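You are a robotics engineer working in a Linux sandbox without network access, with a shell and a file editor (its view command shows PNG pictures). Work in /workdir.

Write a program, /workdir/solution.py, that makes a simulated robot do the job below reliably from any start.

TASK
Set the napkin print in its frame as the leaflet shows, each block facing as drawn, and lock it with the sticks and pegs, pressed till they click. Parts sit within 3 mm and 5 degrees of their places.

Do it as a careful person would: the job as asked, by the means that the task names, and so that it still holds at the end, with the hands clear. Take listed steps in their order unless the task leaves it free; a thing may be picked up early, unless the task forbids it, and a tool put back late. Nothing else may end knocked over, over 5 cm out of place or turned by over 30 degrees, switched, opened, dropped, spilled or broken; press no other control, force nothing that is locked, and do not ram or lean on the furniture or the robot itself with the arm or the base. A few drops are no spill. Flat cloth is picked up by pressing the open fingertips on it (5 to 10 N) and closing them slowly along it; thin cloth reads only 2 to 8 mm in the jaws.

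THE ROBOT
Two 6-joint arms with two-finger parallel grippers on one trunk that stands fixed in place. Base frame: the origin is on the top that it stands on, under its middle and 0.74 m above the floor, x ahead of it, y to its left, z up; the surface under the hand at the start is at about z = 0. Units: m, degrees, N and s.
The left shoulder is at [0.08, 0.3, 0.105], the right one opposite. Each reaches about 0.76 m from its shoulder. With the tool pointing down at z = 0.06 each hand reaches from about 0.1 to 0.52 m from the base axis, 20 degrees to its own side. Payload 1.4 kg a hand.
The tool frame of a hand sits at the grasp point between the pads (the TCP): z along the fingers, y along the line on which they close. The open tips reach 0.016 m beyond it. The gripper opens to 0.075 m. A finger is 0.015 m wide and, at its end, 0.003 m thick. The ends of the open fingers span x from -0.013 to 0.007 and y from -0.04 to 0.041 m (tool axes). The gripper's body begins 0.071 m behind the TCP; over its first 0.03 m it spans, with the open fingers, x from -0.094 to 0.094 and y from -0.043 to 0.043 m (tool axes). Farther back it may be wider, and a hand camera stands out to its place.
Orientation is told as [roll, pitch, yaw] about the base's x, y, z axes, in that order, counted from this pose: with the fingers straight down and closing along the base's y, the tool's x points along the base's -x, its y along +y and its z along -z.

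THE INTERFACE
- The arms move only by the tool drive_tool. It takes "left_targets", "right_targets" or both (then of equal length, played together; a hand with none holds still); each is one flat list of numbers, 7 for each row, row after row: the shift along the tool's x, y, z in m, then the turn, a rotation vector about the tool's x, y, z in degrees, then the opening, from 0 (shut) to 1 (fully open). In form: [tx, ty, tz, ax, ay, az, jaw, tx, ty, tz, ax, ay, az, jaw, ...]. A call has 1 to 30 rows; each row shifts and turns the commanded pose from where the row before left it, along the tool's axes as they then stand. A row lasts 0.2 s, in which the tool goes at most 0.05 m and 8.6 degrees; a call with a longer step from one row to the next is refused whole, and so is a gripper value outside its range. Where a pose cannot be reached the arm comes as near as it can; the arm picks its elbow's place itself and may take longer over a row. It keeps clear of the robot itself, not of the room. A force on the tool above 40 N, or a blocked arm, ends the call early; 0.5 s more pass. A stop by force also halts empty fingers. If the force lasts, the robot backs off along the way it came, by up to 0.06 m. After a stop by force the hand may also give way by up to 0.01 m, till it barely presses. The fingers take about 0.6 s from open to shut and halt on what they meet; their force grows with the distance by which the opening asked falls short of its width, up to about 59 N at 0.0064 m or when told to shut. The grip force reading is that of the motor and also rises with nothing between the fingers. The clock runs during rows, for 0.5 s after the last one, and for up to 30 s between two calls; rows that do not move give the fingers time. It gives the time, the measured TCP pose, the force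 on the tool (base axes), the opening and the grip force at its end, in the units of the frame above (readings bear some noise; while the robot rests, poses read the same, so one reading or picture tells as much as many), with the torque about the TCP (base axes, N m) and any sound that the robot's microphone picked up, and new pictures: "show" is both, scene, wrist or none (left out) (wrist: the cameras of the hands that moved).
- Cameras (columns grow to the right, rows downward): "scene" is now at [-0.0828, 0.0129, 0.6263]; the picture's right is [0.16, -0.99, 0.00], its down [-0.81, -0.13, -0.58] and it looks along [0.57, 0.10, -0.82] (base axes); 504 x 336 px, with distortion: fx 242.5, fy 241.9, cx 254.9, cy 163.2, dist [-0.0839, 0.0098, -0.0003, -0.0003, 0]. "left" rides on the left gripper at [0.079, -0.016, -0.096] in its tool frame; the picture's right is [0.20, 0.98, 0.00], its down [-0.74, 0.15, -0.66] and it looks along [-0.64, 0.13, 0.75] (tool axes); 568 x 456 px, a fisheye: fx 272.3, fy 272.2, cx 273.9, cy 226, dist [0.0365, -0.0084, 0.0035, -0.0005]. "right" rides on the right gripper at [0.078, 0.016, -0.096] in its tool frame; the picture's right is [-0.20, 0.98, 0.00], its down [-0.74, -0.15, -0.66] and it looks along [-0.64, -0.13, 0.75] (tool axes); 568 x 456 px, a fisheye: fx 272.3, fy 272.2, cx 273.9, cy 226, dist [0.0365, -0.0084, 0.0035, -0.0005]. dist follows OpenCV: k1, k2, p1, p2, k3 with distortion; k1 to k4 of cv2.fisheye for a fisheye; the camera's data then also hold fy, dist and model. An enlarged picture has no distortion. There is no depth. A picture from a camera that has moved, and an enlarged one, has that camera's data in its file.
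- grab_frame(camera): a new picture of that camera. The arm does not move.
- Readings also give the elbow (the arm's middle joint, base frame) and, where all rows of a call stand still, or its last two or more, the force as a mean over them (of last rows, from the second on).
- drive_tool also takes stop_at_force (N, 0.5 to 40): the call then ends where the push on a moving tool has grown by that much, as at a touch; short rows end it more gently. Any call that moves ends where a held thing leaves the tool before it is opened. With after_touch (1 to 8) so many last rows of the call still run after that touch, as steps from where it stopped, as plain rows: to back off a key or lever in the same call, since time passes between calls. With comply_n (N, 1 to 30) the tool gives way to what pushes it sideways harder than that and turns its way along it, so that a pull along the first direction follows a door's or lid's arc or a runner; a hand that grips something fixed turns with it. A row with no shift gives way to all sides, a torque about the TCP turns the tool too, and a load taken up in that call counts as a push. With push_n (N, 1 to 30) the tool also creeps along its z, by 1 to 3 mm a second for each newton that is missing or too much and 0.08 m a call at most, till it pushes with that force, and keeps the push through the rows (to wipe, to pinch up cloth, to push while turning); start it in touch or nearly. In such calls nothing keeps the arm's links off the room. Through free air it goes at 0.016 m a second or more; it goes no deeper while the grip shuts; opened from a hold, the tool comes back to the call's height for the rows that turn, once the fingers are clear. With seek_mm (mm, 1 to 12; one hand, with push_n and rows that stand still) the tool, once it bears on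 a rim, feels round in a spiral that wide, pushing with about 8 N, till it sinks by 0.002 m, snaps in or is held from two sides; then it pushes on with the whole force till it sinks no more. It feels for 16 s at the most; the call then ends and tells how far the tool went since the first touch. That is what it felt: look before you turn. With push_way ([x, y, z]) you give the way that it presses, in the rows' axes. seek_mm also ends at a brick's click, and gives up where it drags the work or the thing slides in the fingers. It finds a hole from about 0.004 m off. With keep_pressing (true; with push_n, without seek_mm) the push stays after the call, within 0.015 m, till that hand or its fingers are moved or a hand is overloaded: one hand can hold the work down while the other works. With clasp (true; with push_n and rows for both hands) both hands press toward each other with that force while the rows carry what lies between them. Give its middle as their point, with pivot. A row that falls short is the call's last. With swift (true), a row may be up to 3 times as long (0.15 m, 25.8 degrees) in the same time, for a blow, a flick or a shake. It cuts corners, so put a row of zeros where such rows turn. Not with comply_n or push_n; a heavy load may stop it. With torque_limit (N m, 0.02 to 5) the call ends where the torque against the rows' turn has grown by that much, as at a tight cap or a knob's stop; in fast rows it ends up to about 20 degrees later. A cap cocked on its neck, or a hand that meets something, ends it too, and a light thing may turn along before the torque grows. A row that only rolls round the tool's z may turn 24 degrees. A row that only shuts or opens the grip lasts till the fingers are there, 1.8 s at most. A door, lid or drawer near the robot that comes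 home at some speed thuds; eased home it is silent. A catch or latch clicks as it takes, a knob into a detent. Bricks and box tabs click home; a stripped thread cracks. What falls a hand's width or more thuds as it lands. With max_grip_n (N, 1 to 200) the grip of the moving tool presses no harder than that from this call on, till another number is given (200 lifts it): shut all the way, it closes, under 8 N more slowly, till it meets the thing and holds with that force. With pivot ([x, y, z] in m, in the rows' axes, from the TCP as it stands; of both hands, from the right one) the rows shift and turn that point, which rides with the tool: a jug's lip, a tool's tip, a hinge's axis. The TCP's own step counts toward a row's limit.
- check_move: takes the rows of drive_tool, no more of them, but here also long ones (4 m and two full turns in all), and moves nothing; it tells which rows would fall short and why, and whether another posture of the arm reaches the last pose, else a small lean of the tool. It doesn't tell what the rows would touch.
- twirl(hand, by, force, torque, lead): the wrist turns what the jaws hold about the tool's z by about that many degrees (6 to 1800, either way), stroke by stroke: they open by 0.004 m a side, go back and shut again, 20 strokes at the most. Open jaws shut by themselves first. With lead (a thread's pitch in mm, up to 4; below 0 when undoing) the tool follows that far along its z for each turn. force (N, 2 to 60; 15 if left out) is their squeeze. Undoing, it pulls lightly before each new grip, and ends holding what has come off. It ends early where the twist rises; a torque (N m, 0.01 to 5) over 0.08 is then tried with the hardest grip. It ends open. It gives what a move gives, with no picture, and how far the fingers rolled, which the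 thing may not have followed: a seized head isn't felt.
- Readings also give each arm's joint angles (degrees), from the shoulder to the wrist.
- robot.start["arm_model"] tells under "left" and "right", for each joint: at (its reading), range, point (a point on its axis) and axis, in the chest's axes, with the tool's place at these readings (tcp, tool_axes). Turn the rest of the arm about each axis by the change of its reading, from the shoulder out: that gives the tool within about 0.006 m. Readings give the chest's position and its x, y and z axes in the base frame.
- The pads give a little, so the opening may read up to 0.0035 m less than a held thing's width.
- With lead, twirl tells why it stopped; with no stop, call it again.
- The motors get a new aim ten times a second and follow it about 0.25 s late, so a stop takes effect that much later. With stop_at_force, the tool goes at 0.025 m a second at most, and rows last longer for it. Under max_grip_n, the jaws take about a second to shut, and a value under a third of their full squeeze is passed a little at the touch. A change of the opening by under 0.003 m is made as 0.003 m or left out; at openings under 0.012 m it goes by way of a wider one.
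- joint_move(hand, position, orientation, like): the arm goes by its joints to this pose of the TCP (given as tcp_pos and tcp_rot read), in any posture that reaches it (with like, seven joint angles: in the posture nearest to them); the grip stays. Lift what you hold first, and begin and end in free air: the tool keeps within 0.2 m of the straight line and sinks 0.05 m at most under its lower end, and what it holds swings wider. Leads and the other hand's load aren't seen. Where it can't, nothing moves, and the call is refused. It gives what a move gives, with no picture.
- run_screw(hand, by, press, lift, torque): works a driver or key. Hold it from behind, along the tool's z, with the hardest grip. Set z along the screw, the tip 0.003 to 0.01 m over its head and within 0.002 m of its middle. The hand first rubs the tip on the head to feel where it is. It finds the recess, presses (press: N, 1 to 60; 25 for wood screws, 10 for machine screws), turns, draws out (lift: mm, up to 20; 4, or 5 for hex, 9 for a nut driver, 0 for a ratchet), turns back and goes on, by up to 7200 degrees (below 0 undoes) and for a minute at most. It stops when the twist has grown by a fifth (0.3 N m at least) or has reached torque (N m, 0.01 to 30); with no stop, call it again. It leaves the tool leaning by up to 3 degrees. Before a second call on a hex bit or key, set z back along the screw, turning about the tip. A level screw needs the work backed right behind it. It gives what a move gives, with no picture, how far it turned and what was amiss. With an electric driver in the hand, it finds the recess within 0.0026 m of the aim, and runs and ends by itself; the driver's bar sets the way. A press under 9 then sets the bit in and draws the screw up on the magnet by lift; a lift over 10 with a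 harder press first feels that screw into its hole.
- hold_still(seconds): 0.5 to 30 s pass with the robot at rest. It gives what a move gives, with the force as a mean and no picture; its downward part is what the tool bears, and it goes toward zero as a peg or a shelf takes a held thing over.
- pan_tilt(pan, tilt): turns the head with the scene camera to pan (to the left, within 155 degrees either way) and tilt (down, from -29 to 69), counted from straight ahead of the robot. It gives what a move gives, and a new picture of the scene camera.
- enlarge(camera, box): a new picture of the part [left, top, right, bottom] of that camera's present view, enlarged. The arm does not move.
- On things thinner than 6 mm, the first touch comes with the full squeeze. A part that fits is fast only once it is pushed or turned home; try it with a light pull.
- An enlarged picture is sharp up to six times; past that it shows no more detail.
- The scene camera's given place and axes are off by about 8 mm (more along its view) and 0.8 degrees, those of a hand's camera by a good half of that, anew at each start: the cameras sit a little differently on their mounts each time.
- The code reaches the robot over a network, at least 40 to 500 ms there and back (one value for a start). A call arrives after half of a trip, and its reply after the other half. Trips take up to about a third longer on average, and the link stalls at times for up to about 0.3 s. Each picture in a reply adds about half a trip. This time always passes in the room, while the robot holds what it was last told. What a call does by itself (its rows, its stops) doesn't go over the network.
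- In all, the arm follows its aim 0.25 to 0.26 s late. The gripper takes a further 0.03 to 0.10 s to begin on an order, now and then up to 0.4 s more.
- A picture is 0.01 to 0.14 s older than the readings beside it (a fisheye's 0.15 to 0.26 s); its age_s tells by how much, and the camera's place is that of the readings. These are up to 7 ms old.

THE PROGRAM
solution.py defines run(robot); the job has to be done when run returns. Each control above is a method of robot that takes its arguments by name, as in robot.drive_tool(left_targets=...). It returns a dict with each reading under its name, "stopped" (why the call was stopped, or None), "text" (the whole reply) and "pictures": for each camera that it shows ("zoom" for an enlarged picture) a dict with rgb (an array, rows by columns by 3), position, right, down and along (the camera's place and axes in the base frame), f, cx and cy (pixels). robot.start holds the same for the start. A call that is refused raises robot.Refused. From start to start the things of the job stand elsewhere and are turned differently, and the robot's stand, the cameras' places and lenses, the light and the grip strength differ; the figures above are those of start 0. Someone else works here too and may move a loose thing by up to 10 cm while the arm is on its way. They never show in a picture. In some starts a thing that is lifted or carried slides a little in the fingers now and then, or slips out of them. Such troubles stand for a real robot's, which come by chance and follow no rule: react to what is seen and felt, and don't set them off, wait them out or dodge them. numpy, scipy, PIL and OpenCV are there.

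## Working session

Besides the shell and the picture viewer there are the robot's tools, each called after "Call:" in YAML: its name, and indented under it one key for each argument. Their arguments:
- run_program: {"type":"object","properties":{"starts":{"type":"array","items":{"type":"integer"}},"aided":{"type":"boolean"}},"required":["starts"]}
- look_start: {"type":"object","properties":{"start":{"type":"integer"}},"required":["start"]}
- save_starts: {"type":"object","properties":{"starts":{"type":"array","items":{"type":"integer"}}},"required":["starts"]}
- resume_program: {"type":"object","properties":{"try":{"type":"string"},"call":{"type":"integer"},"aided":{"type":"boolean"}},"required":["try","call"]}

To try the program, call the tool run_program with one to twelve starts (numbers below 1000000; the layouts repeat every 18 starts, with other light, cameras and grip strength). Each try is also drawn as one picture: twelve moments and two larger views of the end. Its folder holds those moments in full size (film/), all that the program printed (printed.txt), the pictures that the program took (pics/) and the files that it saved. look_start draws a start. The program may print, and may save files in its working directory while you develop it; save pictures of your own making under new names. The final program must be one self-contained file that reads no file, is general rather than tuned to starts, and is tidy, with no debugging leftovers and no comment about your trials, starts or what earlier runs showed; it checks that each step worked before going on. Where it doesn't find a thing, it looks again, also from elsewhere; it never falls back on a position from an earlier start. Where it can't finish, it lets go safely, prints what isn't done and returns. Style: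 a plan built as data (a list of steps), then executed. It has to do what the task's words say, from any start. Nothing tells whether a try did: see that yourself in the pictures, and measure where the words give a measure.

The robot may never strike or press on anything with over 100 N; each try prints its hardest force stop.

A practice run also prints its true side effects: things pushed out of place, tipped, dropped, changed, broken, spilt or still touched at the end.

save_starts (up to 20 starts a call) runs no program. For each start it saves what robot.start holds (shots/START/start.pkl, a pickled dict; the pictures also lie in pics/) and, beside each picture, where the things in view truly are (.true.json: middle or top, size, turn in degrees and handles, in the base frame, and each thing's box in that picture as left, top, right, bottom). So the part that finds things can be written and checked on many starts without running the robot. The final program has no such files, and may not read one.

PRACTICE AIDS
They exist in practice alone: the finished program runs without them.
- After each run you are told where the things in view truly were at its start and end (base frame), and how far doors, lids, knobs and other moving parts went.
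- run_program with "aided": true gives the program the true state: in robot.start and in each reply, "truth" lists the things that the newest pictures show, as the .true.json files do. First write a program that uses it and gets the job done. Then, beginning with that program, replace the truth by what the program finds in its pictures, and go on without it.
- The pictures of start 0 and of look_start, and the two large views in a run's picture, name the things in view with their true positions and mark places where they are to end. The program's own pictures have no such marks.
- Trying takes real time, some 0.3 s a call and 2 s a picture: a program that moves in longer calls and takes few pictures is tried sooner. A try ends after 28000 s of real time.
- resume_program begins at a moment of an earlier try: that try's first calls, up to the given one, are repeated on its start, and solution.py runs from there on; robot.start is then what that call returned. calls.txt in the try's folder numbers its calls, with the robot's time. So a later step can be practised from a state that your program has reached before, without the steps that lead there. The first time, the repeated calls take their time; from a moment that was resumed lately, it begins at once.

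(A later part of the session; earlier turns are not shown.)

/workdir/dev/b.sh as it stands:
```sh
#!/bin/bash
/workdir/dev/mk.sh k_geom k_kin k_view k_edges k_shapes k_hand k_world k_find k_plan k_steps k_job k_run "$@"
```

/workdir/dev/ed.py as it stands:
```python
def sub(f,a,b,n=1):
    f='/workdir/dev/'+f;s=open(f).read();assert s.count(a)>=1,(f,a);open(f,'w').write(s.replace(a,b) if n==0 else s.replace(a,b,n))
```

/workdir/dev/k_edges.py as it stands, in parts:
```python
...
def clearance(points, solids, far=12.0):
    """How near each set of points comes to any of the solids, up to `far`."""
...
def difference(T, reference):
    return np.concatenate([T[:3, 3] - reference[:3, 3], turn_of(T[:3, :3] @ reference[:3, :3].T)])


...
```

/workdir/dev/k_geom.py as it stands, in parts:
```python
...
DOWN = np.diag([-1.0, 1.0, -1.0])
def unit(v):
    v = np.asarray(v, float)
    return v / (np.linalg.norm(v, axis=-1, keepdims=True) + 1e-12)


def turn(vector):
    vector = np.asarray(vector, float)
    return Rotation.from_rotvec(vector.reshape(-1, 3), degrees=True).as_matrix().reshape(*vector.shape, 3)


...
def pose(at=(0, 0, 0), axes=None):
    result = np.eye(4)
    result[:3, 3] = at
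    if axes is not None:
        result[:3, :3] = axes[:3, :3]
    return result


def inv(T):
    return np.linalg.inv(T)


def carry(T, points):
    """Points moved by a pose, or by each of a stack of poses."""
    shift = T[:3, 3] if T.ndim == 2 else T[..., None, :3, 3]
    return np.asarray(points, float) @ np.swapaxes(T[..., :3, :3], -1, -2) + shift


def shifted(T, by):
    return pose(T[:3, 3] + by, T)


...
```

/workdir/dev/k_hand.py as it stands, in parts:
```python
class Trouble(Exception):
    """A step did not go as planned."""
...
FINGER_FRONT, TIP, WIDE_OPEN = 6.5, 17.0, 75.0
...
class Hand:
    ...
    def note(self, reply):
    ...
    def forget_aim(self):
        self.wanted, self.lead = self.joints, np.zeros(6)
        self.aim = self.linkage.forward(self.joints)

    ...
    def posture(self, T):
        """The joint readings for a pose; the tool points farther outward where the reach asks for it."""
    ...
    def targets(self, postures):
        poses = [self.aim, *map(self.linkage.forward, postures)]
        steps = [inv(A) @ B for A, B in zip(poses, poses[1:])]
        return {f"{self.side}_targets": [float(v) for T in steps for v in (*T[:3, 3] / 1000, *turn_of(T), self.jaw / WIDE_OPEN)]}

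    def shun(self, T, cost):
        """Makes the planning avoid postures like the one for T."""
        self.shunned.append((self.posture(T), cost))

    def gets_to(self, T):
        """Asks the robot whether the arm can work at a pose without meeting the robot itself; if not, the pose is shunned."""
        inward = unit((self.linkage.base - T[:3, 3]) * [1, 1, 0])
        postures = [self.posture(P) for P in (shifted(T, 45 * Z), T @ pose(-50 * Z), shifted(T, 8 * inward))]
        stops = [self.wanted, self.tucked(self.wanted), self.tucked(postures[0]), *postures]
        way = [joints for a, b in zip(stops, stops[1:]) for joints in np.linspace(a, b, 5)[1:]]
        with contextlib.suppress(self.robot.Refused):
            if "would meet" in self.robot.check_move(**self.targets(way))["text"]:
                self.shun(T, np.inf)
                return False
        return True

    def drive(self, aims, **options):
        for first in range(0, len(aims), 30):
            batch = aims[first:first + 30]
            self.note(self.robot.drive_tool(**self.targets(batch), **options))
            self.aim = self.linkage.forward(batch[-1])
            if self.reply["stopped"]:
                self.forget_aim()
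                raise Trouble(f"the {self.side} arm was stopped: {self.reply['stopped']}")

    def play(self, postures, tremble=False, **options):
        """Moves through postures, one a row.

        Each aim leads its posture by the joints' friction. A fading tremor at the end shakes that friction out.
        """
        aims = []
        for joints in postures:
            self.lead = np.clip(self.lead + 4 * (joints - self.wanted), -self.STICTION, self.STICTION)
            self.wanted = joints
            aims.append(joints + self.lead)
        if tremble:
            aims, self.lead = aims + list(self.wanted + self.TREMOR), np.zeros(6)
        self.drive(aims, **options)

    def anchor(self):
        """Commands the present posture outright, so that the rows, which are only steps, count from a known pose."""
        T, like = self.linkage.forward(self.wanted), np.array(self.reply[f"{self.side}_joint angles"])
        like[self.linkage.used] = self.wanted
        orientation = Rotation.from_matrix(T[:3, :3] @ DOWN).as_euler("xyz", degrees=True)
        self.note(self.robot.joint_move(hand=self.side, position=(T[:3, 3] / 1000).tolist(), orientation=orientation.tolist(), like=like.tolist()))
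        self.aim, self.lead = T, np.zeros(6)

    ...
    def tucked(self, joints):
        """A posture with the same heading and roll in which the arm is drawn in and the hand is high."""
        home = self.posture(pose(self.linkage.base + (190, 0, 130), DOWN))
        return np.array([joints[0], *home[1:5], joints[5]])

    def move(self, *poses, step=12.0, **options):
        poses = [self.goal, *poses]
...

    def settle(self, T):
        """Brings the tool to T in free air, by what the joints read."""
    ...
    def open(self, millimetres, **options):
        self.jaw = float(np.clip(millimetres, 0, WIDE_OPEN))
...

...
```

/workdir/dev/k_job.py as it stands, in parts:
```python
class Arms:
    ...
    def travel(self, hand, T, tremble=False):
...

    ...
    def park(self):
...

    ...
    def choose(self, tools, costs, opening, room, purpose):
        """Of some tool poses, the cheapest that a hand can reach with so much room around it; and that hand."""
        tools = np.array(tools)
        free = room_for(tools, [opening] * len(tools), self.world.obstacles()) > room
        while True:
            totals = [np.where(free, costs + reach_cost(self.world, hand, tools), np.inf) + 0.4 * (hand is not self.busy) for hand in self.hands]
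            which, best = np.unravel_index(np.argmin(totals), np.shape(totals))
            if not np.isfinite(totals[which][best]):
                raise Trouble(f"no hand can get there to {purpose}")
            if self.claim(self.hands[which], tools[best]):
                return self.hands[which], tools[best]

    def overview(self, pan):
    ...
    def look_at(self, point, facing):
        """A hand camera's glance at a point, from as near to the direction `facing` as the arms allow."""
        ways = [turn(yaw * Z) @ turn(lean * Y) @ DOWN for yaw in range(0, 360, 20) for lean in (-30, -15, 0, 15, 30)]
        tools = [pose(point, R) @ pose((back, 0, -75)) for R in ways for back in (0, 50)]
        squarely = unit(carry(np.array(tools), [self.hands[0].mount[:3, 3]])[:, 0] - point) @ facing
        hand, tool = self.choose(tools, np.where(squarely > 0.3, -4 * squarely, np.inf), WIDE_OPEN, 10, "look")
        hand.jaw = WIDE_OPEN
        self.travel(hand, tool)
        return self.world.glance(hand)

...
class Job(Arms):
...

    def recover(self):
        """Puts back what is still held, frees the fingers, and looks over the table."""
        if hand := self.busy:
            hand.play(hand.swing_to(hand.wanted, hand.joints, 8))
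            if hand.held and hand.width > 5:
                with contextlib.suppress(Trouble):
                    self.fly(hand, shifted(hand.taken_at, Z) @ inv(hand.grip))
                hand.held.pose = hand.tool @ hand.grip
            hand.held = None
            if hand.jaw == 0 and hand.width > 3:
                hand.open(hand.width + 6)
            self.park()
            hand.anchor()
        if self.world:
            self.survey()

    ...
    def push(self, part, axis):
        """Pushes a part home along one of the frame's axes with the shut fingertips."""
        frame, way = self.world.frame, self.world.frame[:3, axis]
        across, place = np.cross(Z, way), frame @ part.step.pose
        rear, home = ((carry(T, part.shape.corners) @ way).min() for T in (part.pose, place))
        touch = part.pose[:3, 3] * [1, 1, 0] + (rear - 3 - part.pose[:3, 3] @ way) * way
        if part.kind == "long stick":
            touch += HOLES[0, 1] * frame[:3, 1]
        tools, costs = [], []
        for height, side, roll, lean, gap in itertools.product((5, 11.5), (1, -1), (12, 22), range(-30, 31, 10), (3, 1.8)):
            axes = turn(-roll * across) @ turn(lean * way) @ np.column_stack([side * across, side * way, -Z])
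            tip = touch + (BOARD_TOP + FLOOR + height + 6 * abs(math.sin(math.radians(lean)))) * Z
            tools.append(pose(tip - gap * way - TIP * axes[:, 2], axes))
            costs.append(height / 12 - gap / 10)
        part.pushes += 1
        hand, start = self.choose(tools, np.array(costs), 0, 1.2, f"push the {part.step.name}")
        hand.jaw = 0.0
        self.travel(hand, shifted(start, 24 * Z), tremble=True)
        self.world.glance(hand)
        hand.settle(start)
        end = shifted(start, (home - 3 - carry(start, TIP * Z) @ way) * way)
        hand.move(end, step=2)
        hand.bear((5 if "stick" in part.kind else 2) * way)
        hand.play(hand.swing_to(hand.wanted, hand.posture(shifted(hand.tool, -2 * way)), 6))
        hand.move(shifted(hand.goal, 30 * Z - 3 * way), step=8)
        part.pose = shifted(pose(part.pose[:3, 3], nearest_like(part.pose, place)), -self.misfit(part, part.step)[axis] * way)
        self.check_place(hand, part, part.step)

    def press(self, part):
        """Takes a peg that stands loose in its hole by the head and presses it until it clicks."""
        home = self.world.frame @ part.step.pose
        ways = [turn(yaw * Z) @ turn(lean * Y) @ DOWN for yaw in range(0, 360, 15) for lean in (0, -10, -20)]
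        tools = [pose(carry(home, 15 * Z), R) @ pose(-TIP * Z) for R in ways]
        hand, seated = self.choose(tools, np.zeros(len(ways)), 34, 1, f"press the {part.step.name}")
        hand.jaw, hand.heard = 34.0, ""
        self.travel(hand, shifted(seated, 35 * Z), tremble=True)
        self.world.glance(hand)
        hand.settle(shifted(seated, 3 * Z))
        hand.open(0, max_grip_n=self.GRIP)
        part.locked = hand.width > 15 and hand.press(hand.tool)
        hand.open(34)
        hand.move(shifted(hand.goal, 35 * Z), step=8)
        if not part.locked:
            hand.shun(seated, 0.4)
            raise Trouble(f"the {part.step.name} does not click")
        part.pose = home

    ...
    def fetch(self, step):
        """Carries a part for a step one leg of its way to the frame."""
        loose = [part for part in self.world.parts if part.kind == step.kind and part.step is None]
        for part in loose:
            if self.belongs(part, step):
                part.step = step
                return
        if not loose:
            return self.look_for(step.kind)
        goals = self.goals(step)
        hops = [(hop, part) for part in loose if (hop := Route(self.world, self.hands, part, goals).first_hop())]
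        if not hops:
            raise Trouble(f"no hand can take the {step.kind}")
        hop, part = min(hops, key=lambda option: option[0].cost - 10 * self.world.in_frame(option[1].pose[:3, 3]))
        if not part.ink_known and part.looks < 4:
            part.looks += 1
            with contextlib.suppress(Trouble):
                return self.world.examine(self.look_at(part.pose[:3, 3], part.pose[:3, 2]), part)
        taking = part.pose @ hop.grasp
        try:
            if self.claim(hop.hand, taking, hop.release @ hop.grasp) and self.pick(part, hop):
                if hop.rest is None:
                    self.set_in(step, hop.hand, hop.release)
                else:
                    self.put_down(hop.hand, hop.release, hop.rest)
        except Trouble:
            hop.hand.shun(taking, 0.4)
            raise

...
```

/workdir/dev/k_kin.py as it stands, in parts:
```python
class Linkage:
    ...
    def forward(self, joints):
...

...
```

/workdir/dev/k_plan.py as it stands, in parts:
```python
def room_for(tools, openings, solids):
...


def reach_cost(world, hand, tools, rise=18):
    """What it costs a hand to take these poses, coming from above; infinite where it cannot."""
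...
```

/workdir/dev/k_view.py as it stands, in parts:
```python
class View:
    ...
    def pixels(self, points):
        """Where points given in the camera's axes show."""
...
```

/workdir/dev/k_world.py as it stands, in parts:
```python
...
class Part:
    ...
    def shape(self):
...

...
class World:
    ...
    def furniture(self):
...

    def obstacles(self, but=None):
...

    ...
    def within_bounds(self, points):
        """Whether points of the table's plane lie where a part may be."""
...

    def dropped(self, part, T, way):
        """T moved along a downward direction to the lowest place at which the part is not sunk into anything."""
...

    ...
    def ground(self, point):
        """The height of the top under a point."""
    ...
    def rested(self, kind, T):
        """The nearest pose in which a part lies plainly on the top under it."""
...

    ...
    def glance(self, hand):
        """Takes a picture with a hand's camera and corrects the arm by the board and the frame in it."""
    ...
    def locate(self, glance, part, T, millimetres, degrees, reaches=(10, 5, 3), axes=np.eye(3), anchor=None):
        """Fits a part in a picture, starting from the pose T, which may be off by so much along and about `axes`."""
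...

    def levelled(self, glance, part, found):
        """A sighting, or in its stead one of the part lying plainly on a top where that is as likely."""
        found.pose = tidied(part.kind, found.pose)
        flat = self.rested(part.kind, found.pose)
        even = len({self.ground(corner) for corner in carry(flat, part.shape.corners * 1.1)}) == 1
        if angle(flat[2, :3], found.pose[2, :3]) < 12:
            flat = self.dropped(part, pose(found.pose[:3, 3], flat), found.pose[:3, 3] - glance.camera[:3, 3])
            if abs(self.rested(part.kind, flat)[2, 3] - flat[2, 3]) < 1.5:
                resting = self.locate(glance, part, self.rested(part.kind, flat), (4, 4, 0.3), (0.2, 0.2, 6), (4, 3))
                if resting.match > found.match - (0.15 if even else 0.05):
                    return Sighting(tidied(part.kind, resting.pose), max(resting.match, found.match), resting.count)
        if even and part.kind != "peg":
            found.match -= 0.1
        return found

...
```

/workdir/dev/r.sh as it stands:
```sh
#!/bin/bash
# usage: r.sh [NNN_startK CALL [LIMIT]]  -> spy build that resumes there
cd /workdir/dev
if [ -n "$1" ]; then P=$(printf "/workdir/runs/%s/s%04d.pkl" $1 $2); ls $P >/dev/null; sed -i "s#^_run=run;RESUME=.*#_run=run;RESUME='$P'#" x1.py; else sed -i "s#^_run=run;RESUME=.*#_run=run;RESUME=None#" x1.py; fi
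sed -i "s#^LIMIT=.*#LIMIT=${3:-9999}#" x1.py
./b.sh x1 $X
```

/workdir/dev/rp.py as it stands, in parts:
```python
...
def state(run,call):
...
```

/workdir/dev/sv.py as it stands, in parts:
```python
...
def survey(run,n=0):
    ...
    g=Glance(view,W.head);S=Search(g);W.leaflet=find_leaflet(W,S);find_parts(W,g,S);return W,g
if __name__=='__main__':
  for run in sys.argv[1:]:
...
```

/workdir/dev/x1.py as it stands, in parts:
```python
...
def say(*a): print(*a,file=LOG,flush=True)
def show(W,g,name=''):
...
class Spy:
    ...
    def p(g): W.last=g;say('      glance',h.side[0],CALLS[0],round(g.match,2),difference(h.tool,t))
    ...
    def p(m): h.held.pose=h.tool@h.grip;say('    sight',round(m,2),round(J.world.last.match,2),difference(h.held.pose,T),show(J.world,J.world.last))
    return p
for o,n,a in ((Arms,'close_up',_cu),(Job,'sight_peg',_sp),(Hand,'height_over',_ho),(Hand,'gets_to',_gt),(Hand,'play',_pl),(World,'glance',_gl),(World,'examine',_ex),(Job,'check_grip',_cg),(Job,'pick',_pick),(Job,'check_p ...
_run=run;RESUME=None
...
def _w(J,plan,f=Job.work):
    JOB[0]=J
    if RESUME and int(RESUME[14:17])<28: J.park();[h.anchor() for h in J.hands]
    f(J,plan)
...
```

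```bash
cd /workdir; export OMP_NUM_THREADS=1; (python dev/sv.py 011_start110 011_start111 012_start127 012_start128 012_start129 012_start130 012_start132 012_start133 012_start134 012_start136 > /tmp/o1 2>&1 &) ; python dev/sv.py 012_start138 012_start141 012_start143 025_start181 025_start183 025_start185 029_start200 029_start206 029_start208 029_start213 > /tmp/o2 2>&1; sleep 20; cat /tmp/o1 /tmp/o2
```

```text
011_start110 2 {'corner': 1} ['long stick [-1.3  0.6  0. ] up [-0.0, 1.0, -0.0] m 0.79', 'short stick [0.  1.1 0. ] up [-0.0, -0.0, 1.0] m 0.89'] 25
011_start111 3 {} ['long stick [-0.4  0.4  0.1] up [-0.0, -0.0, 1.0] m 0.94', 'short stick [0.3 1.2 0. ] up [0.0, 1.0, -0.0] m 0.92'] 25
012_start127 1 {} ['long stick [-0.7  0.3 -0.3] up [0.01, -0.07, 1.0] m 0.89', 'short stick [-1.7  1.6  0.7] up [-0.14, 0.04, 0.99] m 0.90'] 32
012_start128 2 {} ['long stick [-1.1  0.7  0.1] up [-0.0, 1.0, -0.0] m 0.80', 'short stick [0.  1.2 0. ] up [-0.0, -0.0, 1.0] m 0.90'] 25
012_start129 3 {} ['long stick [-0.5  0.5  0.1] up [-0.0, -0.0, 1.0] m 0.91', 'short stick [0.2 1.2 0. ] up [0.0, 1.0, -0.0] m 0.92'] 29
012_start130 4 {} ['long stick [-0.3  0.4 -1. ] up [-0.02, -0.13, 0.99] m 0.91', 'short stick [ 0.9  1.4 -0.7] up [-0.16, 0.12, 0.98] m 0.70'] 28
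012_start132 6 {'long border': 1} ['long stick [-0.7  0.3 -0.5] up [0.02, -0.1, 0.99] m 0.85', 'short stick [-0.9  1.4  0.3] up [-0.15, -0.03, 0.99] m 0.93'] 34
012_start133 7 {} ['long stick [-0.7  0.1  0.1] up [-0.0, -0.0, 1.0] m 0.92', 'short stick [ 0.2  0.6 -1.3] up [-0.13, 0.07, 0.99] m 0.85'] 23
012_start134 8 {} ['long stick [-1.3 -0.2  0.1] up [0.01, -0.09, 1.0] m 0.95', 'short stick [0.4 0.9 0. ] up [0.0, 0.0, 1.0] m 0.96'] 28
012_start136 10 {} ['long stick [-0.3  0.2  0.1] up [0.0, -0.0, 1.0] m 0.93', 'short stick [ 5.  -0.8 -2.1] up [0.04, -0.17, 0.99] m 0.82'] 27
012_start138 12 {} ['long stick [-0.3 -0.1 -1. ] up [-0.02, 0.07, 1.0] m 0.86', 'short stick [0.7 0.8 0. ] up [-0.0, -0.0, 1.0] m 0.74'] 35
012_start141 15 {} ['long stick [-0.3  0.1  0. ] up [-0.0, -0.0, 1.0] m 0.87', 'short stick [0.3 0.7 0. ] up [-0.0, 1.0, -0.0] m 0.76'] 26
012_start143 17 {} ['long stick [-0.1 -0.  -1.1] up [0.01, -0.09, 1.0] m 0.94', 'short stick [0.4 0.4 0. ] up [0.0, -0.0, 1.0] m 0.85'] 30
025_start181 1 {} ['long stick [-0.5  0.2 -0.6] up [0.01, -0.08, 1.0] m 0.91', 'short stick [-1.3  1.3  0.4] up [-0.14, 0.03, 0.99] m 0.88'] 26
025_start183 3 {} ['long stick [-0.4  0.5  0.1] up [-0.0, -0.0, 1.0] m 0.93', 'short stick [0.3 1.2 0. ] up [0.0, 1.0, -0.0] m 0.90'] 24
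025_start185 5 {} ['long stick [-0.4  0.2  0.1] up [-0.0, -0.0, 1.0] m 0.93', 'short stick [-0.6  1.   0. ] up [0.0, -0.0, 1.0] m 0.92'] 26
029_start200 2 {} ['long stick [-1.   0.6  0.1] up [-0.0, 1.0, -0.0] m 0.80', 'short stick [0.  1.1 0. ] up [-0.0, -0.0, 1.0] m 0.82'] 30
029_start206 8 {} ['long stick [-0.8 -0.1 -0.4] up [0.02, -0.08, 1.0] m 0.97', 'short stick [0.2 1.  0. ] up [0.0, 0.0, 1.0] m 0.97'] 28
029_start208 10 {} ['long stick [-0.3  0.3  0.1] up [0.0, -0.0, 1.0] m 0.91', 'short stick [ 0.4  1.8 -0.5] up [0.12, -0.17, 0.98] m 0.93'] 22
029_start213 15 {} ['long stick [-0.4 -0.1  0. ] up [-0.0, -0.0, 1.0] m 0.88', 'short stick [0.3 0.8 0. ] up [-0.0, 1.0, -0.0] m 0.77'] 24
```

```bash
cd /workdir; cat > /tmp/a.py <<'EOF'
__name__='x'
exec(open('/workdir/dev/sv.py').read())
ims=[]
for run in ('029_start206','025_start181','012_start143'):
    W,g=survey(run);p=[q for q in W.parts if q.kind=='long stick'][0]
    flat=W.rested(p.kind,p.pose);r=W.locate(g,p,flat,(4,4,.3),(.2,.2,6),(4,3))
    print(p.pose[:3,3],r.match,r.pose[:3,3],W.dropped(p,pose(p.pose[:3,3],flat),p.pose[:3,3]-g.camera[:3,3])[:3,3],{W.ground(c) for c in carry(flat,p.shape.corners*1.1)})
    show(W,g,'/tmp/t.png',4);im=cv2.imread('/tmp/t.png');c=(g.view.pixels(carry(inv(g.camera),p.pose[:3,3]))*4).astype(int)
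    ims.append(im[c[1]-150:c[1]+150,c[0]-650:c[0]+650])
cv2.imwrite('pics/m.png',np.vstack(ims))
EOF
python /tmp/a.py
```

```text
Traceback (most recent call last):
  File "/tmp/a.py", line 2, in <module>
    exec(open('/workdir/dev/sv.py').read())
    ~~~~^^^^^^^^^^^^^^^^^^^^^^^^^^^^^^^^^^^
  File "<string>", line 3, in <module>
  File "<string>", line 4, in <module>
  File "<string>", line 2, in <module>
  File "<string>", line 6, in <module>
AttributeError: 'NoneType' object has no attribute '__dict__'. Did you mean: '__dir__'?
```

View /workdir/pics/m.png

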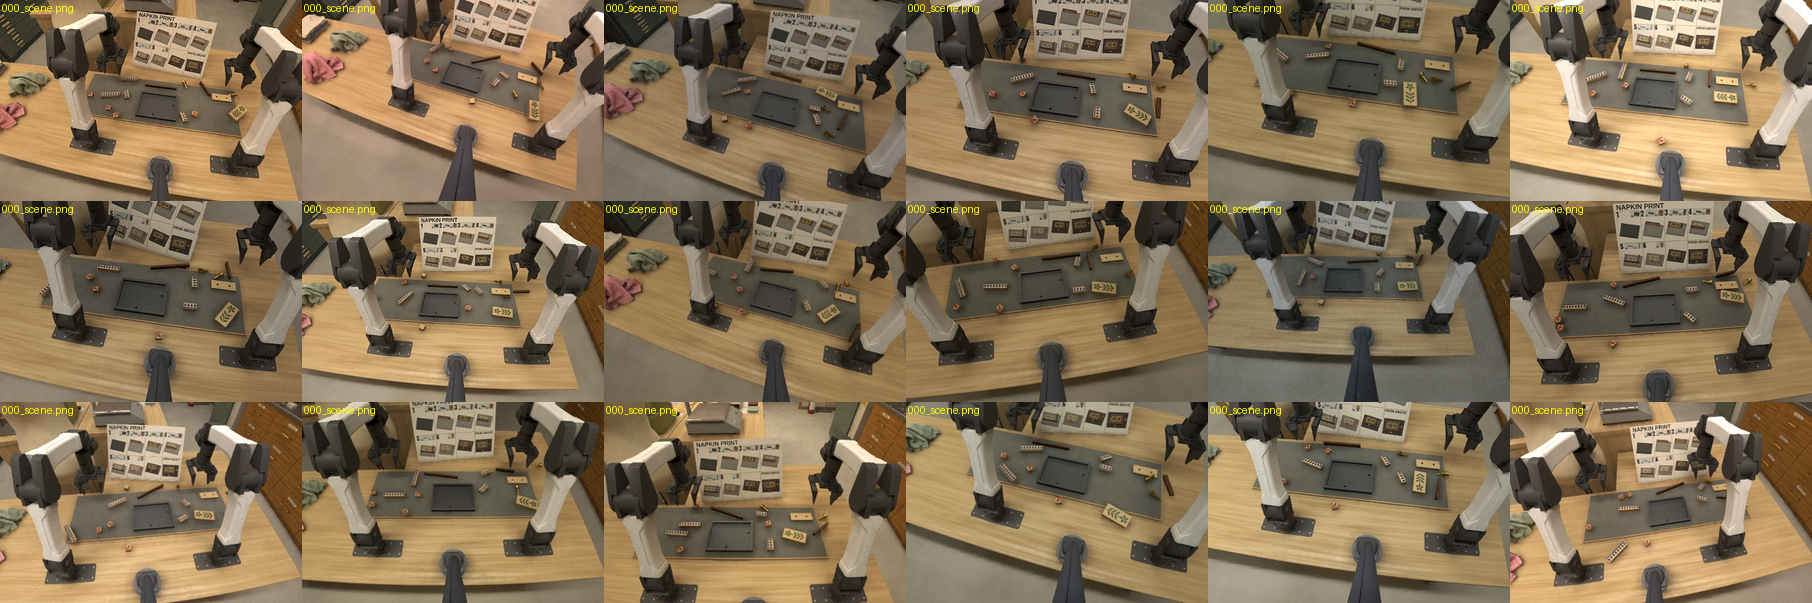

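```bash
cd /workdir; sed -i "s/^if __name__=='__main__':/if len(sys.argv)>1:/" dev/sv.py; sed -i 1d /tmp/a.py; python /tmp/a.py
```

```text
[395.2  67.8  18.4] 0.8686694381017483 [395.   67.9  17.9] [395.4  67.9  18.1] {0.0, 9.0}
[433.   16.2  18.6] 0.8072758543891608 [433.   16.1  17.9] [433.3  16.2  18.3] {0.0, 9.0}
[ 429.2 -139.4   19.1] 0.8255928923421487 [ 429.6 -139.5   17.9] [ 430.1 -139.6   18. ] {0.0, 9.0}
```

View /workdir/pics/m.png

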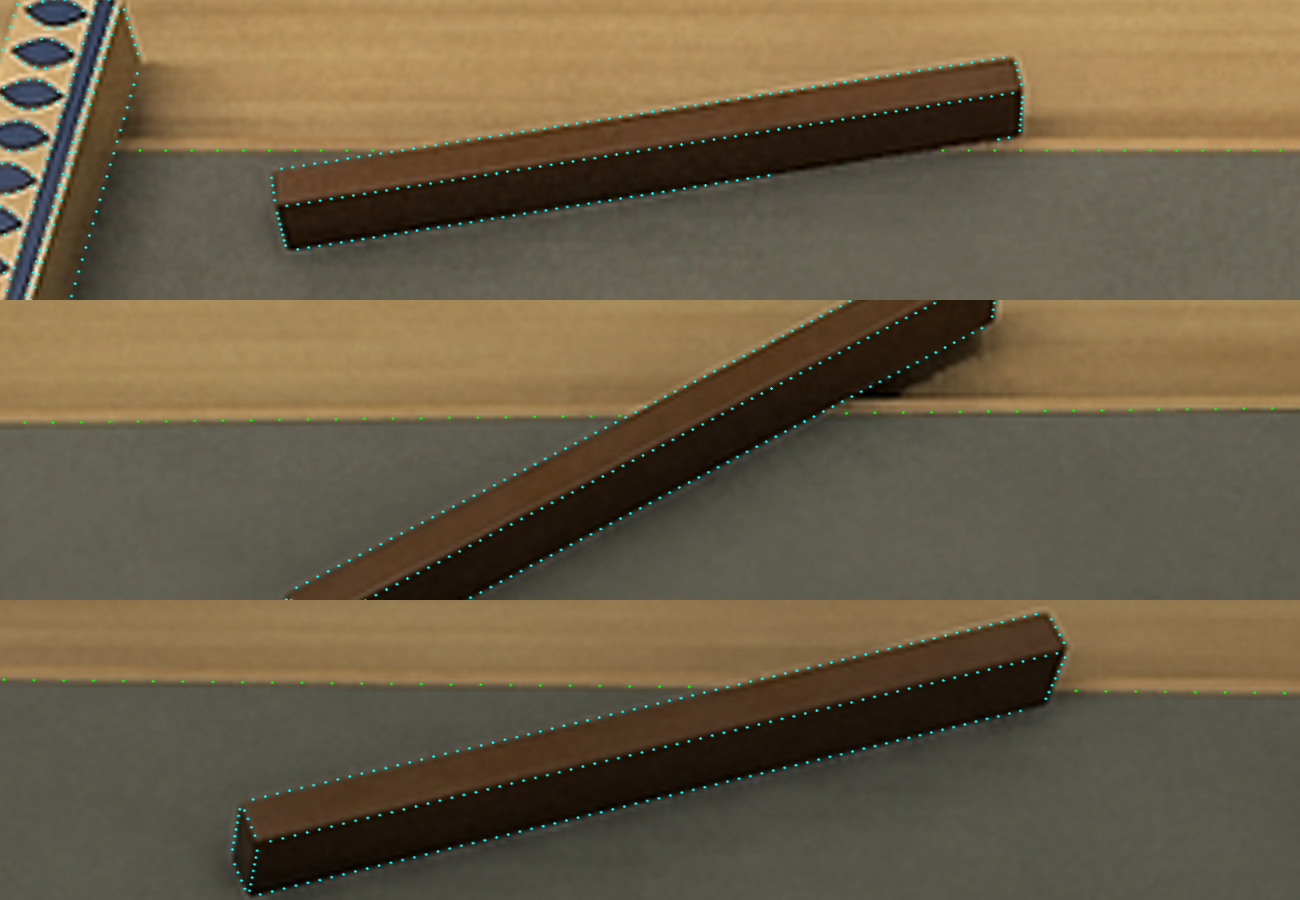

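```bash
cd /workdir/dev; cat > /tmp/e.py <<'EOF'
from ed import sub
sub('k_world.py','''        even = len({self.ground(corner) for corner in carry(flat, part.shape.corners * 1.1)}) == 1
''','''        under_middle = min(self.ground(flat[:3, 3] + 5 * way) for way in (X, -X, Y, -Y))
        even = under_middle >= max(map(self.ground, carry(flat, part.shape.corners * 1.1)))
''')
sub('k_hand.py','''        inward = unit((self.linkage.base - T[:3, 3]) * [1, 1, 0])
        postures = [self.posture(P) for P in (shifted(T, 45 * Z), T @ pose(-50 * Z), shifted(T, 8 * inward))]
        stops = [self.wanted, self.tucked(self.wanted), self.tucked(postures[0]), *postures]
        way = [joints for a, b in zip(stops, stops[1:]) for joints in np.linspace(a, b, 5)[1:]]
''','''        postures = [self.posture(P) for P in (shifted(T, 45 * Z), T @ pose(-50 * Z), T)]
        stops = [self.wanted, self.tucked(self.wanted), self.tucked(postures[0]), *postures]
        way = [joints for a, b in zip(stops, stops[1:]) for joints in np.linspace(a, b, 5)[1:]]
        way += [self.posture(shifted(T, 10 * aside)) for aside in (X, Y, -X, -Y)]
''')
sub('k_hand.py','''        self.drive(aims, **options)

''','''        self.drive(aims, **options)

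''')
sub('k_hand.py','''        for first in range(0, len(aims), 30):
            batch = aims[first:first + 30]
            self.note(self.robot.drive_tool(**self.targets(batch), **options))
            self.aim = self.linkage.forward(batch[-1])
            if self.reply["stopped"]:
                self.forget_aim()
                raise Trouble(f"the {self.side} arm was stopped: {self.reply['stopped']}")
''','''        fell_short = False
        for first in range(0, len(aims), 30):
            batch = aims[first:first + 30]
            self.note(self.robot.drive_tool(**self.targets(batch), **options))
            self.aim = self.linkage.forward(batch[-1])
            fell_short |= "out of reach" in self.reply["text"]
            if self.reply["stopped"]:
                self.forget_aim()
                raise Trouble(f"the {self.side} arm was stopped: {self.reply['stopped']}")
        if fell_short:
            self.anchor()
''')
sub('k_job.py','''    def recover(self):''','''    def sweep(self, part):
        """Pushes a part that no hand can take out into the open with the shut fingertips."""
        world, middle = self.world, part.pose[:3, 3]
        outline, ground = carry(part.pose, part.shape.skin), world.ground(middle)
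        others = [solid for solid in world.obstacles(but=part) if solid.corners[:, 2].max() > outline[:, 2].min() + 3]
        leanings = [turn(lean * turn(a * Z) @ X) for lean in (15, 30, 45) for a in range(0, 360, 45)]
        attitudes = [R @ turn(yaw * Z) @ DOWN for R in (np.eye(3), *leanings) for yaw in range(0, 360, 30)]
        tools, costs, strokes = [], [], []
        for way in turn(np.outer(range(0, 360, 15), Z)) @ X:
            shifts = np.outer(np.arange(0, 81, 5), way)
            room = clearance(outline + shifts[:, None], others, 25.0)
            free = np.logical_and.accumulate((room > min(room[0], 8) - 0.5) & world.within_bounds((middle + shifts) * [1, 1, 0]))
            gains = free * (room + clearance((middle + shifts)[:, None], world.robot + world.furniture(), 110.0) / 2)
            if gains[best := gains.argmax()] > gains[0] + 5:
                tip = middle * [1, 1, 0] + ((outline - middle) @ way).min() * way + (ground + min(8, middle[2] - ground)) * Z
                tools += [pose(tip - 9 * way, R) @ pose(-TIP * Z) for R in attitudes]
                costs += [-gains[best] / 15] * len(attitudes)
                strokes += [shifts[best] + 6 * way] * len(attitudes)
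        hand, best = self.choose(tools, np.array(costs), 0, 2, f"take the {part.kind}")
        hand.jaw = 0.0
        self.travel(hand, tools[best] @ pose(-35 * Z))
        world.glance(hand)
        hand.settle(tools[best])
        hand.move(shifted(tools[best], strokes[best]), step=4)
        hand.move(shifted(hand.goal, 30 * Z - 5 * unit(strokes[best])), step=8)
        self.survey()

    def recover(self):''')
sub('k_job.py','''        """Of some tool poses, the cheapest that a hand can reach with so much room around it; and that hand."""
        tools = np.array(tools)
        free = room_for(tools, [opening] * len(tools), self.world.obstacles()) > room
        while True:
            totals = [np.where(free, costs + reach_cost(self.world, hand, tools), np.inf) + 0.4 * (hand is not self.busy) for hand in self.hands]
            which, best = np.unravel_index(np.argmin(totals), np.shape(totals))
            if not np.isfinite(totals[which][best]):
                raise Trouble(f"no hand can get there to {purpose}")
            if self.claim(self.hands[which], tools[best]):
                return self.hands[which], tools[best]
''','''        """Which hand is to take which of some tool poses: the cheapest within reach that has so much room around it."""
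        tools, costs = np.array(tools), np.array(costs, float)
        while len(tools):
            totals = np.array([costs + reach_cost(self.world, hand, tools) + 0.4 * (hand is not self.busy) for hand in self.hands])
            cheapest = np.argsort(totals.min(0))[:min(200, np.isfinite(totals).any(0).sum())]
            if not len(cheapest):
                break
            costs[cheapest[room_for(tools[cheapest], [opening] * len(cheapest), self.world.obstacles()) <= room]] = np.inf
            for best in cheapest[np.isfinite(costs[cheapest])][:1]:
                if self.claim(hand := self.hands[totals[:, best].argmin()], tools[best]):
                    return hand, best
        raise Trouble(f"no hand can get there to {purpose}")
''')
sub('k_job.py','''        hand, tool = self.choose(tools, np.where(squarely > 0.3, -4 * squarely, np.inf), WIDE_OPEN, 10, "look")
        hand.jaw = WIDE_OPEN
        self.travel(hand, tool)''','''        hand, best = self.choose(tools, np.where(squarely > 0.3, -4 * squarely, np.inf), WIDE_OPEN, 10, "look")
        hand.jaw = WIDE_OPEN
        self.travel(hand, tools[best])''')
sub('k_job.py','''        hand, start = self.choose(tools, np.array(costs), 0, 1.2, f"push the {part.step.name}")
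        hand.jaw = 0.0
''','''        hand, best = self.choose(tools, costs, 0, 1.2, f"push the {part.step.name}")
        hand.jaw, start = 0.0, tools[best]
''')
sub('k_job.py','''        hand, seated = self.choose(tools, np.zeros(len(ways)), 34, 1, f"press the {part.step.name}")
        hand.jaw, hand.heard = 34.0, ""
''','''        hand, best = self.choose(tools, np.zeros(len(ways)), 34, 1, f"press the {part.step.name}")
        hand.jaw, hand.heard, seated = 34.0, "", tools[best]
''')
sub('k_job.py','self.choose(tools, np.array(costs), 0, 2,','self.choose(tools, costs, 0, 2,')
sub('k_job.py','''            raise Trouble(f"no hand can take the {step.kind}")
''','''            return self.sweep(loose[0])
''')
sub('x1.py',"for o,n,a in ((Arms,'close_up',_cu),","""def _sw(_,J,p): say('SWEEP',p.kind,p.pose[:3,3],'call',CALLS[0])
def _ch(_,J,tools,costs,*a): return lambda r:say('    chose',r[0].side,a[-1],carry(tools[r[1]],TIP*Z),'z',tools[r[1]][:3,2]*100,'y',tools[r[1]][:3,1]*100,round(costs[r[1]],1))
def _an(_,h):
    T=h.tool;return lambda r:say('    anchor',h.side,CALLS[0],difference(T,h.goal),'->',difference(h.tool,h.goal))
for o,n,a in ((Job,'sweep',_sw),(Arms,'choose',_ch),(Hand,'anchor',_an),(Arms,'close_up',_cu),""")
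sub('x1.py',"if RESUME and int(RESUME[14:17])<28: J.park();[h.anchor() for h in J.hands]","pass")
EOF
PYTHONPATH=/workdir/dev python /tmp/e.py; cd /workdir; cat > /tmp/a.py <<'EOF'
exec(open('/workdir/dev/rp.py').read())
import time
for run,c in (('029_start206',301),('029_start200',328)):
    J=state(run,c);p=[q for q in J.world.parts if q.kind=='corner' and q.step is None][0];print(p.pose[:3,3])
    class E(Exception): pass
    def claim(h,T):
        print(h.side,carry(T,TIP*Z),'z',T[:3,2]*100,'y',T[:3,1]*100,h.posture(T).round(),round(time.time()-t,1));h.shun(T,np.inf);N[0]+=1
        if N[0]>12: raise E
        return False
    J.claim=claim;N=[0];t=time.time()
    try: J.sweep(p)
    except E: pass
EOF
python /tmp/a.py
```

```text
[116.  292.6  11.6]
left [122.2 315.6   8. ] z [-70.7   0.  -70.7] y [-61.2 -50.   61.2] [-17.   6. 139.  79. 106. 107.] 0.1
left [122.2 315.6   8. ] z [-70.7   0.  -70.7] y [-70.7   0.   70.7] [-18.  11. 136.  76. 107.  77.] 0.1
left [122.2 315.6   8. ] z [-50.  -50.  -70.7] y [-66.6 -30.   68.3] [-48.  12. 138.  74.  97.  73.] 0.1
left [122.2 315.6   8. ] z [-50.    0.  -86.6] y [-75.  -50.   43.3] [-23. -13. 145.  75. 105. 100.] 0.2
left [122.2 315.6   8. ] z [-50.  -50.  -70.7] y [ 66.6  30.  -68.3] [-22.   8. 138.  77.  78. -89.] 0.2
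left [122.2 315.6   8. ] z [-35.4 -35.4 -86.6] y [ 40.8  77.5 -48.3] [-20.  -4. 142.  69.  82. -53.] 0.2
left [122.2 315.6   8. ] z [-50.    0.  -86.6] y [-86.6   0.   50. ] [-22.  -6. 143.  71. 105.  70.] 0.2
left [122.2 315.6   8. ] z [-35.4 -35.4 -86.6] y [-93.3   6.7  35.4] [-45.  -1. 143.  68.  94.  45.] 0.2
left [122.2 315.6   8. ] z [-35.4 -35.4 -86.6] y [-77.5 -40.8  48.3] [-49.  -6. 145.  71.  96.  71.] 0.2
left [122.2 315.6   8. ] z [-50.  -50.  -70.7] y [-30.  -66.6  68.3] [-48.   6. 140.  78.  97. 103.] 0.2
left [122.2 315.6   8. ] z [-35.4 -35.4 -86.6] y [ 93.3  -6.7 -35.4] [ -18.  -16.  146.   77.   81. -112.] 0.2
left [122.2 315.6   8. ] z [-35.4 -35.4 -86.6] y [ 77.5  40.8 -48.3] [-17. -10. 144.  72.  80. -81.] 0.2
left [122.2 315.6   8. ] z [-50.    0.  -86.6] y [-75.   50.   43.3] [-18.  -1. 141.  68. 103.  44.] 0.3
[165.7 254.5  11.8]
left [172.3 279.2   8. ] z [-25.9   0.  -96.6] y [-83.7  50.   22.4] [ -4. -11. 142.  62.  95.  55.] 0.1
left [172.3 279.2   8. ] z [-50.    0.  -86.6] y [-75.   50.   43.3] [ -3.   7. 133.  68.  95.  56.] 0.2
left [172.3 279.2   8. ] z [-50.    0.  -86.6] y [ 75.   50.  -43.3] [ 17.   8. 132.  68.  85. -47.] 0.2
left [172.3 279.2   8. ] z [-35.4 -35.4 -86.6] y [ 77.5  40.8 -48.3] [ -0.  -3. 138.  66.  73. -66.] 0.3
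left [172.3 279.2   8. ] z [-35.4 -35.4 -86.6] y [-93.3   6.7  35.4] [-25.   1. 141.  65.  84.  61.] 0.3
left [178.2 276.2   8. ] z [-18.3  18.3 -96.6] y [-98.3  -1.7  18.3] [  8. -21. 145.  66. 103.  97.] 0.4
left [178.2 276.2   8. ] z [-25.9   0.  -96.6] y [-96.6   0.   25.9] [ -5. -15. 144.  65.  95.  83.] 0.5
left [178.2 276.2   8. ] z [-18.3  18.3 -96.6] y [-84.3  47.7  25. ] [  9. -14. 142.  62. 102.  68.] 0.5
left [172.3 279.2   8. ] z [-18.3 -18.3 -96.6] y [-98.3   1.7  18.3] [-20. -17. 147.  63.  87.  68.] 0.6
left [172.3 279.2   8. ] z [-35.4 -35.4 -86.6] y [-77.5 -40.8  48.3] [-27.  -5. 144.  69.  85.  89.] 0.6
left [178.2 276.2   8. ] z [-35.4  35.4 -86.6] y [-77.5  40.8  48.3] [ 16.   1. 134.  69. 108.  78.] 0.7
left [178.2 276.2   8. ] z [-35.4 -35.4 -86.6] y [ 93.3  -6.7 -35.4] [  2.  -7. 139.  69.  72. -94.] 0.7
left [178.2 276.2   8. ] z [-50.    0.  -86.6] y [ 86.6  -0.  -50. ] [ 20.   4. 133.  70.  84. -74.] 0.8
```

```bash
cd /workdir; dev/r.sh 029_start206 299 420
```

```text
(no output)
```

Call:
resume_program:
  try: "029_start206"
  call: 299

```text
start 206: the program ran to its end; ended at 843 s after 124 calls; force stops 0; side effects: pf corner2 is still touched; picture: runs/031_start206/film.png
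truly, at the start (base frame, m): corner block middle [0.133, 0.166, 0.018], turned 120.0 degrees; corner block middle [0.289, 0.266, 0.021], turned -109.0 degrees; corner block middle [0.118, 0.3, 0.012], turned -123.0 degrees; corner block middle [0.229, 0.215, 0.021], turned 118.0 degrees; long border block middle [0.385, 0.216, 0.021], turned 174.0 degrees; long border block middle [0.286, 0.411, 0.021], turned 79.0 degrees; short border block middle [0.235, -0.095, 0.021], turned 33.0 degrees; short border block middle [0.374, -0.159, 0.021], turned 49.0 degrees; flower block middle [0.227, -0.194, 0.021], turned -44.0 degrees; long locking stick middle [0.397, 0.077, 0.018], turned -79.0 degrees; short locking stick middle [0.177, -0.315, 0.018], turned -25.0 degrees; taper peg middle [0.379, -0.232, 0.022], turned -13.0 degrees; taper peg middle [0.436, -0.281, 0.008], turned 63.0 degrees; printing parts board middle [0.275, 0.05, 0.011], turned -90.0 degrees; printing frame middle [0.24, 0.05, 0.019], turned -90.0 degrees; printing leaflet middle [0.587, 0.042, 0.133], turned -84.0 degrees
truly, at the end (base frame, m): corner block middle [0.218, 0.123, 0.03], turned 0.0 degrees; corner block middle [0.211, -0.055, 0.072], turned 115.0 degrees; corner block middle [0.29, 0.004, 0.03], turned 180.0 degrees; long border block middle [0.218, 0.064, 0.03], turned 90.0 degrees; long border block middle [0.29, 0.064, 0.03], turned -90.0 degrees; short border block middle [0.254, 0.124, 0.03], turned 0.0 degrees; short border block middle [0.254, 0.004, 0.03], turned 180.0 degrees; flower block middle [0.254, 0.064, 0.03], turned -90.0 degrees; long locking stick middle [0.397, 0.077, 0.018], turned -79.0 degrees; short locking stick middle [0.177, -0.315, 0.018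], turned -25.0 degrees; taper peg middle [0.38, -0.23, 0.022], turned 43.0 degrees; taper peg middle [0.436, -0.281, 0.008], turned 63.0 degrees; printing frame middle [0.24, 0.05, 0.019], turned -90.0 degrees; printing parts board middle [0.275, 0.05, 0.011], turned -90.0 degrees; printing leaflet middle [0.587, 0.042, 0.133], turned -84.0 degrees
Trying again: it found no way there; nothing moved.
Trying again: a pose is out of reach.
Trying again: a pose is out of reach.
Trying again: a pose is out of reach.
Trying again: it found no way there; nothing moved.
Trying again: it found no way there; nothing moved.
Trying again: something is in the way of the left hand.
calls 420 cpu 58
```

```bash
cd /workdir; cat > dev/lg.sh <<'EOF'
#!/bin/bash
grep -v "glance\|grip 0\|fingers\|!! \|bear\|misfit\|moved${2:+\\|$2}" /workdir/runs/$1/log.txt | cut -c1-190
EOF
chmod +x dev/lg.sh; dev/lg.sh 031_start206
```

```text
FETCH near right corner call 299 t 0.0 cpu 1
  barred left [119.7 290.1  28. ] [ 23. -20. 148.  65.  96. -11.]
FETCH near right corner call 300 t 0.0 cpu 2
  barred left [122.3 288.4  24.6] [ 25.   0. 143.  66.  98.  -8.]
FETCH near right corner call 301 t 0.0 cpu 4
SWEEP corner [116.  292.6  11.6] call 301
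    chose left take the corner [122.2 315.6   8. ] z [-70.7   0.  -70.7] y [-61.2 -50.   61.2] -3.4
      NEW 308 left hand out of reach, approached as far as the arm can row 12 (row 12: the arm would meet the robot's body; short by 0.004 m and 0.0 degrees)
      NEW 313 left hand out of reach, approached as far as the arm can row 2 (row 2: joint 4, 6 at its end (1 is at the shoulder); short by 0.006 m and 2.0 degrees)
    anchor left 314 [-1.4  6.7  2.5  0.8 -0.2  0.7] -> [-0.7  1.3  0.5  0.1 -0.1 -0.1]
    anchor left 316 [-1.2  1.9 -0.7  0.3 -0.   0.1] -> [-0.2 -0.1 -0.3 -0.2 -0.1  0.1]
SURVEY 325 missing {} placed 8 v001
FETCH near right corner call 325 t 658.6 cpu 12
  barred right [113.9 256.3  24.6] [ 72.  62.  42.  65.  61. 112.]
FETCH near right corner call 326 t 658.6 cpu 14
  barred right [116.4 254.5  22.2] [ 76.  61.  39.  60.  48. -60.]
FETCH near right corner call 327 t 658.6 cpu 15
  barred left [111.3 258.   28. ] [ 36. -18. 147.  65.  93.   1.]
FETCH near right corner call 328 t 658.6 cpu 16
SWEEP corner [107.7 260.5  11.6] call 328
    chose left take the corner [113.9 283.7   8. ] z [-70.7   0.  -70.7] y [-70.7   0.   70.7] -4.3
      NEW 334 left hand out of reach, approached as far as the arm can row 2 (row 2: the arm would meet the robot's body; short by 0.006 m and 0.0 degrees)
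      NEW 335 left hand out of reach, approached as far as the arm can row 1 (row 1: the arm would meet the robot's body; short by 0.005 m and 0.0 degrees)
      NEW 337 left hand out of reach, approached as far as the arm can row 1 (row 1: the arm would meet the robot's body; short by 0.006 m and 0.0 degrees)
    anchor left 339 [  99.7 -412.8 -104.1   -3.9   44.5   -9.7] -> [ 0.7  0.8  0.1  0.3 -0.2  0.2]
    anchor left 340 [ 0.7  0.8  0.1  0.3 -0.2  0.2] -> [ 0.7  1.   0.2  0.4 -0.2  0.2]
SURVEY 349 missing {} placed 8 v002
FETCH near right corner call 349 t 695.6 cpu 24
  barred right [ 97.5 183.5  22.6] [ 99.  61.  44.  80. 119. -75.]
FETCH near right corner call 350 t 695.6 cpu 24
  barred right [100.6 183.4  23.9] [ 95.  57.  46.  78. 104. -81.]
FETCH near right corner call 351 t 695.6 cpu 26
  barred right [ 97.5 183.5  22.6] [ 90.  55.  45.  79. 119.  94.]
FETCH near right corner call 352 t 695.6 cpu 28
  barred left [ 97.5 183.5  22.6] [128. -15. 153.  59. 117. -50.]
FETCH near right corner call 353 t 695.6 cpu 29
  barred left [ 97.5 183.5  22.6] [ 95. -36. 152.  63. 122.  93.]
FETCH near right corner call 354 t 695.6 cpu 30
  barred right [103.8 183.4  24.3] [ 89.  55.  45.  79.  89. -87.]
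FETCH near right corner call 355 t 695.6 cpu 32
  barred right [100.6 183.4  23.9] [ 85.  55.  44.  79. 104.  89.]
FETCH near right corner call 356 t 695.6 cpu 33
  barred left [100.6 183.4  23.9] [113. -30. 154.  60. 107. -68.]
FETCH near right corner call 357 t 695.6 cpu 35
  barred left [103.8 183.4  24.3] [ 91. -36. 152.  63.  92. -91.]
FETCH near right corner call 358 t 695.6 cpu 37
  barred right [103.7 177.1  22.6] [84. 32. 88. 28. 87. -1.]
FETCH near right corner call 359 t 695.6 cpu 39
  pick corner left cost 10.3 at [103.8 183.4  11.8] lean 15 15 tip 7.4 to [ -55.  -165.    11.8] stage
    examine corner 0.78 [ 0.1  0.9 -0.   0.   0.   1.5]  v003
      NEW 364 left hand out of reach, approached as far as the arm can row 5 (row 5: the arm would meet the robot's body; short by 0.004 m and 1.0 degrees)
    anchor left 365 [-3.   2.3 -1.9  0.9  0.8  0. ] -> [-1.8  1.3 -0.7  0.4  0.3 -0.3]
      NEW 366 left hand out of reach, approached as far as the arm can row 1 (row 1: the arm would meet the robot's body; short by 0.003 m and 1.0 degrees)
    anchor left 367 [-3.2  2.5 -0.7  0.8  0.8  0. ] -> [-1.   1.3 -0.   0.4  0.4 -0.1]
      NEW 368 left hand out of reach, approached as far as the arm can row 1 (row 1: the arm would meet the robot's body; short by 0.003 m and 1.0 degrees)
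    anchor left 369 [-2.6  2.  -0.8  0.7  0.7 -0.1] -> [-1.5  0.7 -0.5  0.5  0.4 -0.3]
      NEW 370 left hand out of reach, approached as far as the arm can row 1 (row 1: the arm would meet the robot's body; short by 0.003 m and 1.0 degrees)
    anchor left 371 [-2.6  2.7 -1.1  0.8  0.7 -0.1] -> [-0.9  1.1 -0.5  0.4  0.4 -0.2]
    examine corner 0.78 [-0.  -0.2 -0.  -0.  -0.  -0.8]  v004
      NEW 373 left hand out of reach, approached as far as the arm can row 4 (row 4: the arm would meet the robot's body; short by 0.005 m and 1.0 degrees)
    anchor left 374 [-2.7  2.2 -1.5  0.7  0.6  0.1] -> [-1.3  1.8 -0.9  0.5  0.4  0.3]
   settle off 387 [ 5.8 -6.3 19.4 -2.3 -1.8 -0.5] q [ 86.4  32.9  80.8  60.4 108.7 -95. ] want [ 86.6  34.6  81.8  60.3 107.1 -94.3] time: 770.7 left_tcp_pos: [0.1823, -0.1313, 0.0671] left_
    anchor left 394 [  5.5  -3.3 -17.5  -2.4  -1.8  -0.4] -> [ 1.1  0.9 -2.7 -0.1 -0.4 -0. ]
SURVEY 403 missing {} placed 8 v006
FETCH near right corner call 403 t 790.4 cpu 49
  barred right [111.6 174.2  29.7] [84. 49. 55. 63. 90. -3.]
FETCH near right corner call 404 t 790.4 cpu 51
  barred left [111.6 177.4  30. ] [ 51. -28. 147.  57.  92.  51.]
FETCH near right corner call 405 t 790.4 cpu 53
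  pick corner left cost 10.7 at [112.  176.9  17.5] lean 14 15 tip 13.1 to [ -55.  -165.    11.8] stage
    examine corner 0.79 [ 1.8 -1.2 -5.7  2.3  1.6 -0.9]  v007
FETCH near right corner call 409 t 812.5 cpu 55
  barred right [105.  175.9  20.6] [ 94.  55.  49.  79. 134. 100.]
FETCH near right corner call 411 t 820.6 cpu 56
  pick corner left cost 10.4 at [113.8 175.8  11.8] lean 15 15 tip 7.4 to [ -55.  -165.    11.8] stage
    examine corner 0.78 [-0.   0.3 -0.   0.  -0.   1.3]  v008
    examine corner 0.79 [-0.1 -0.3  0.  -0.   0.  -1. ]  v009
```

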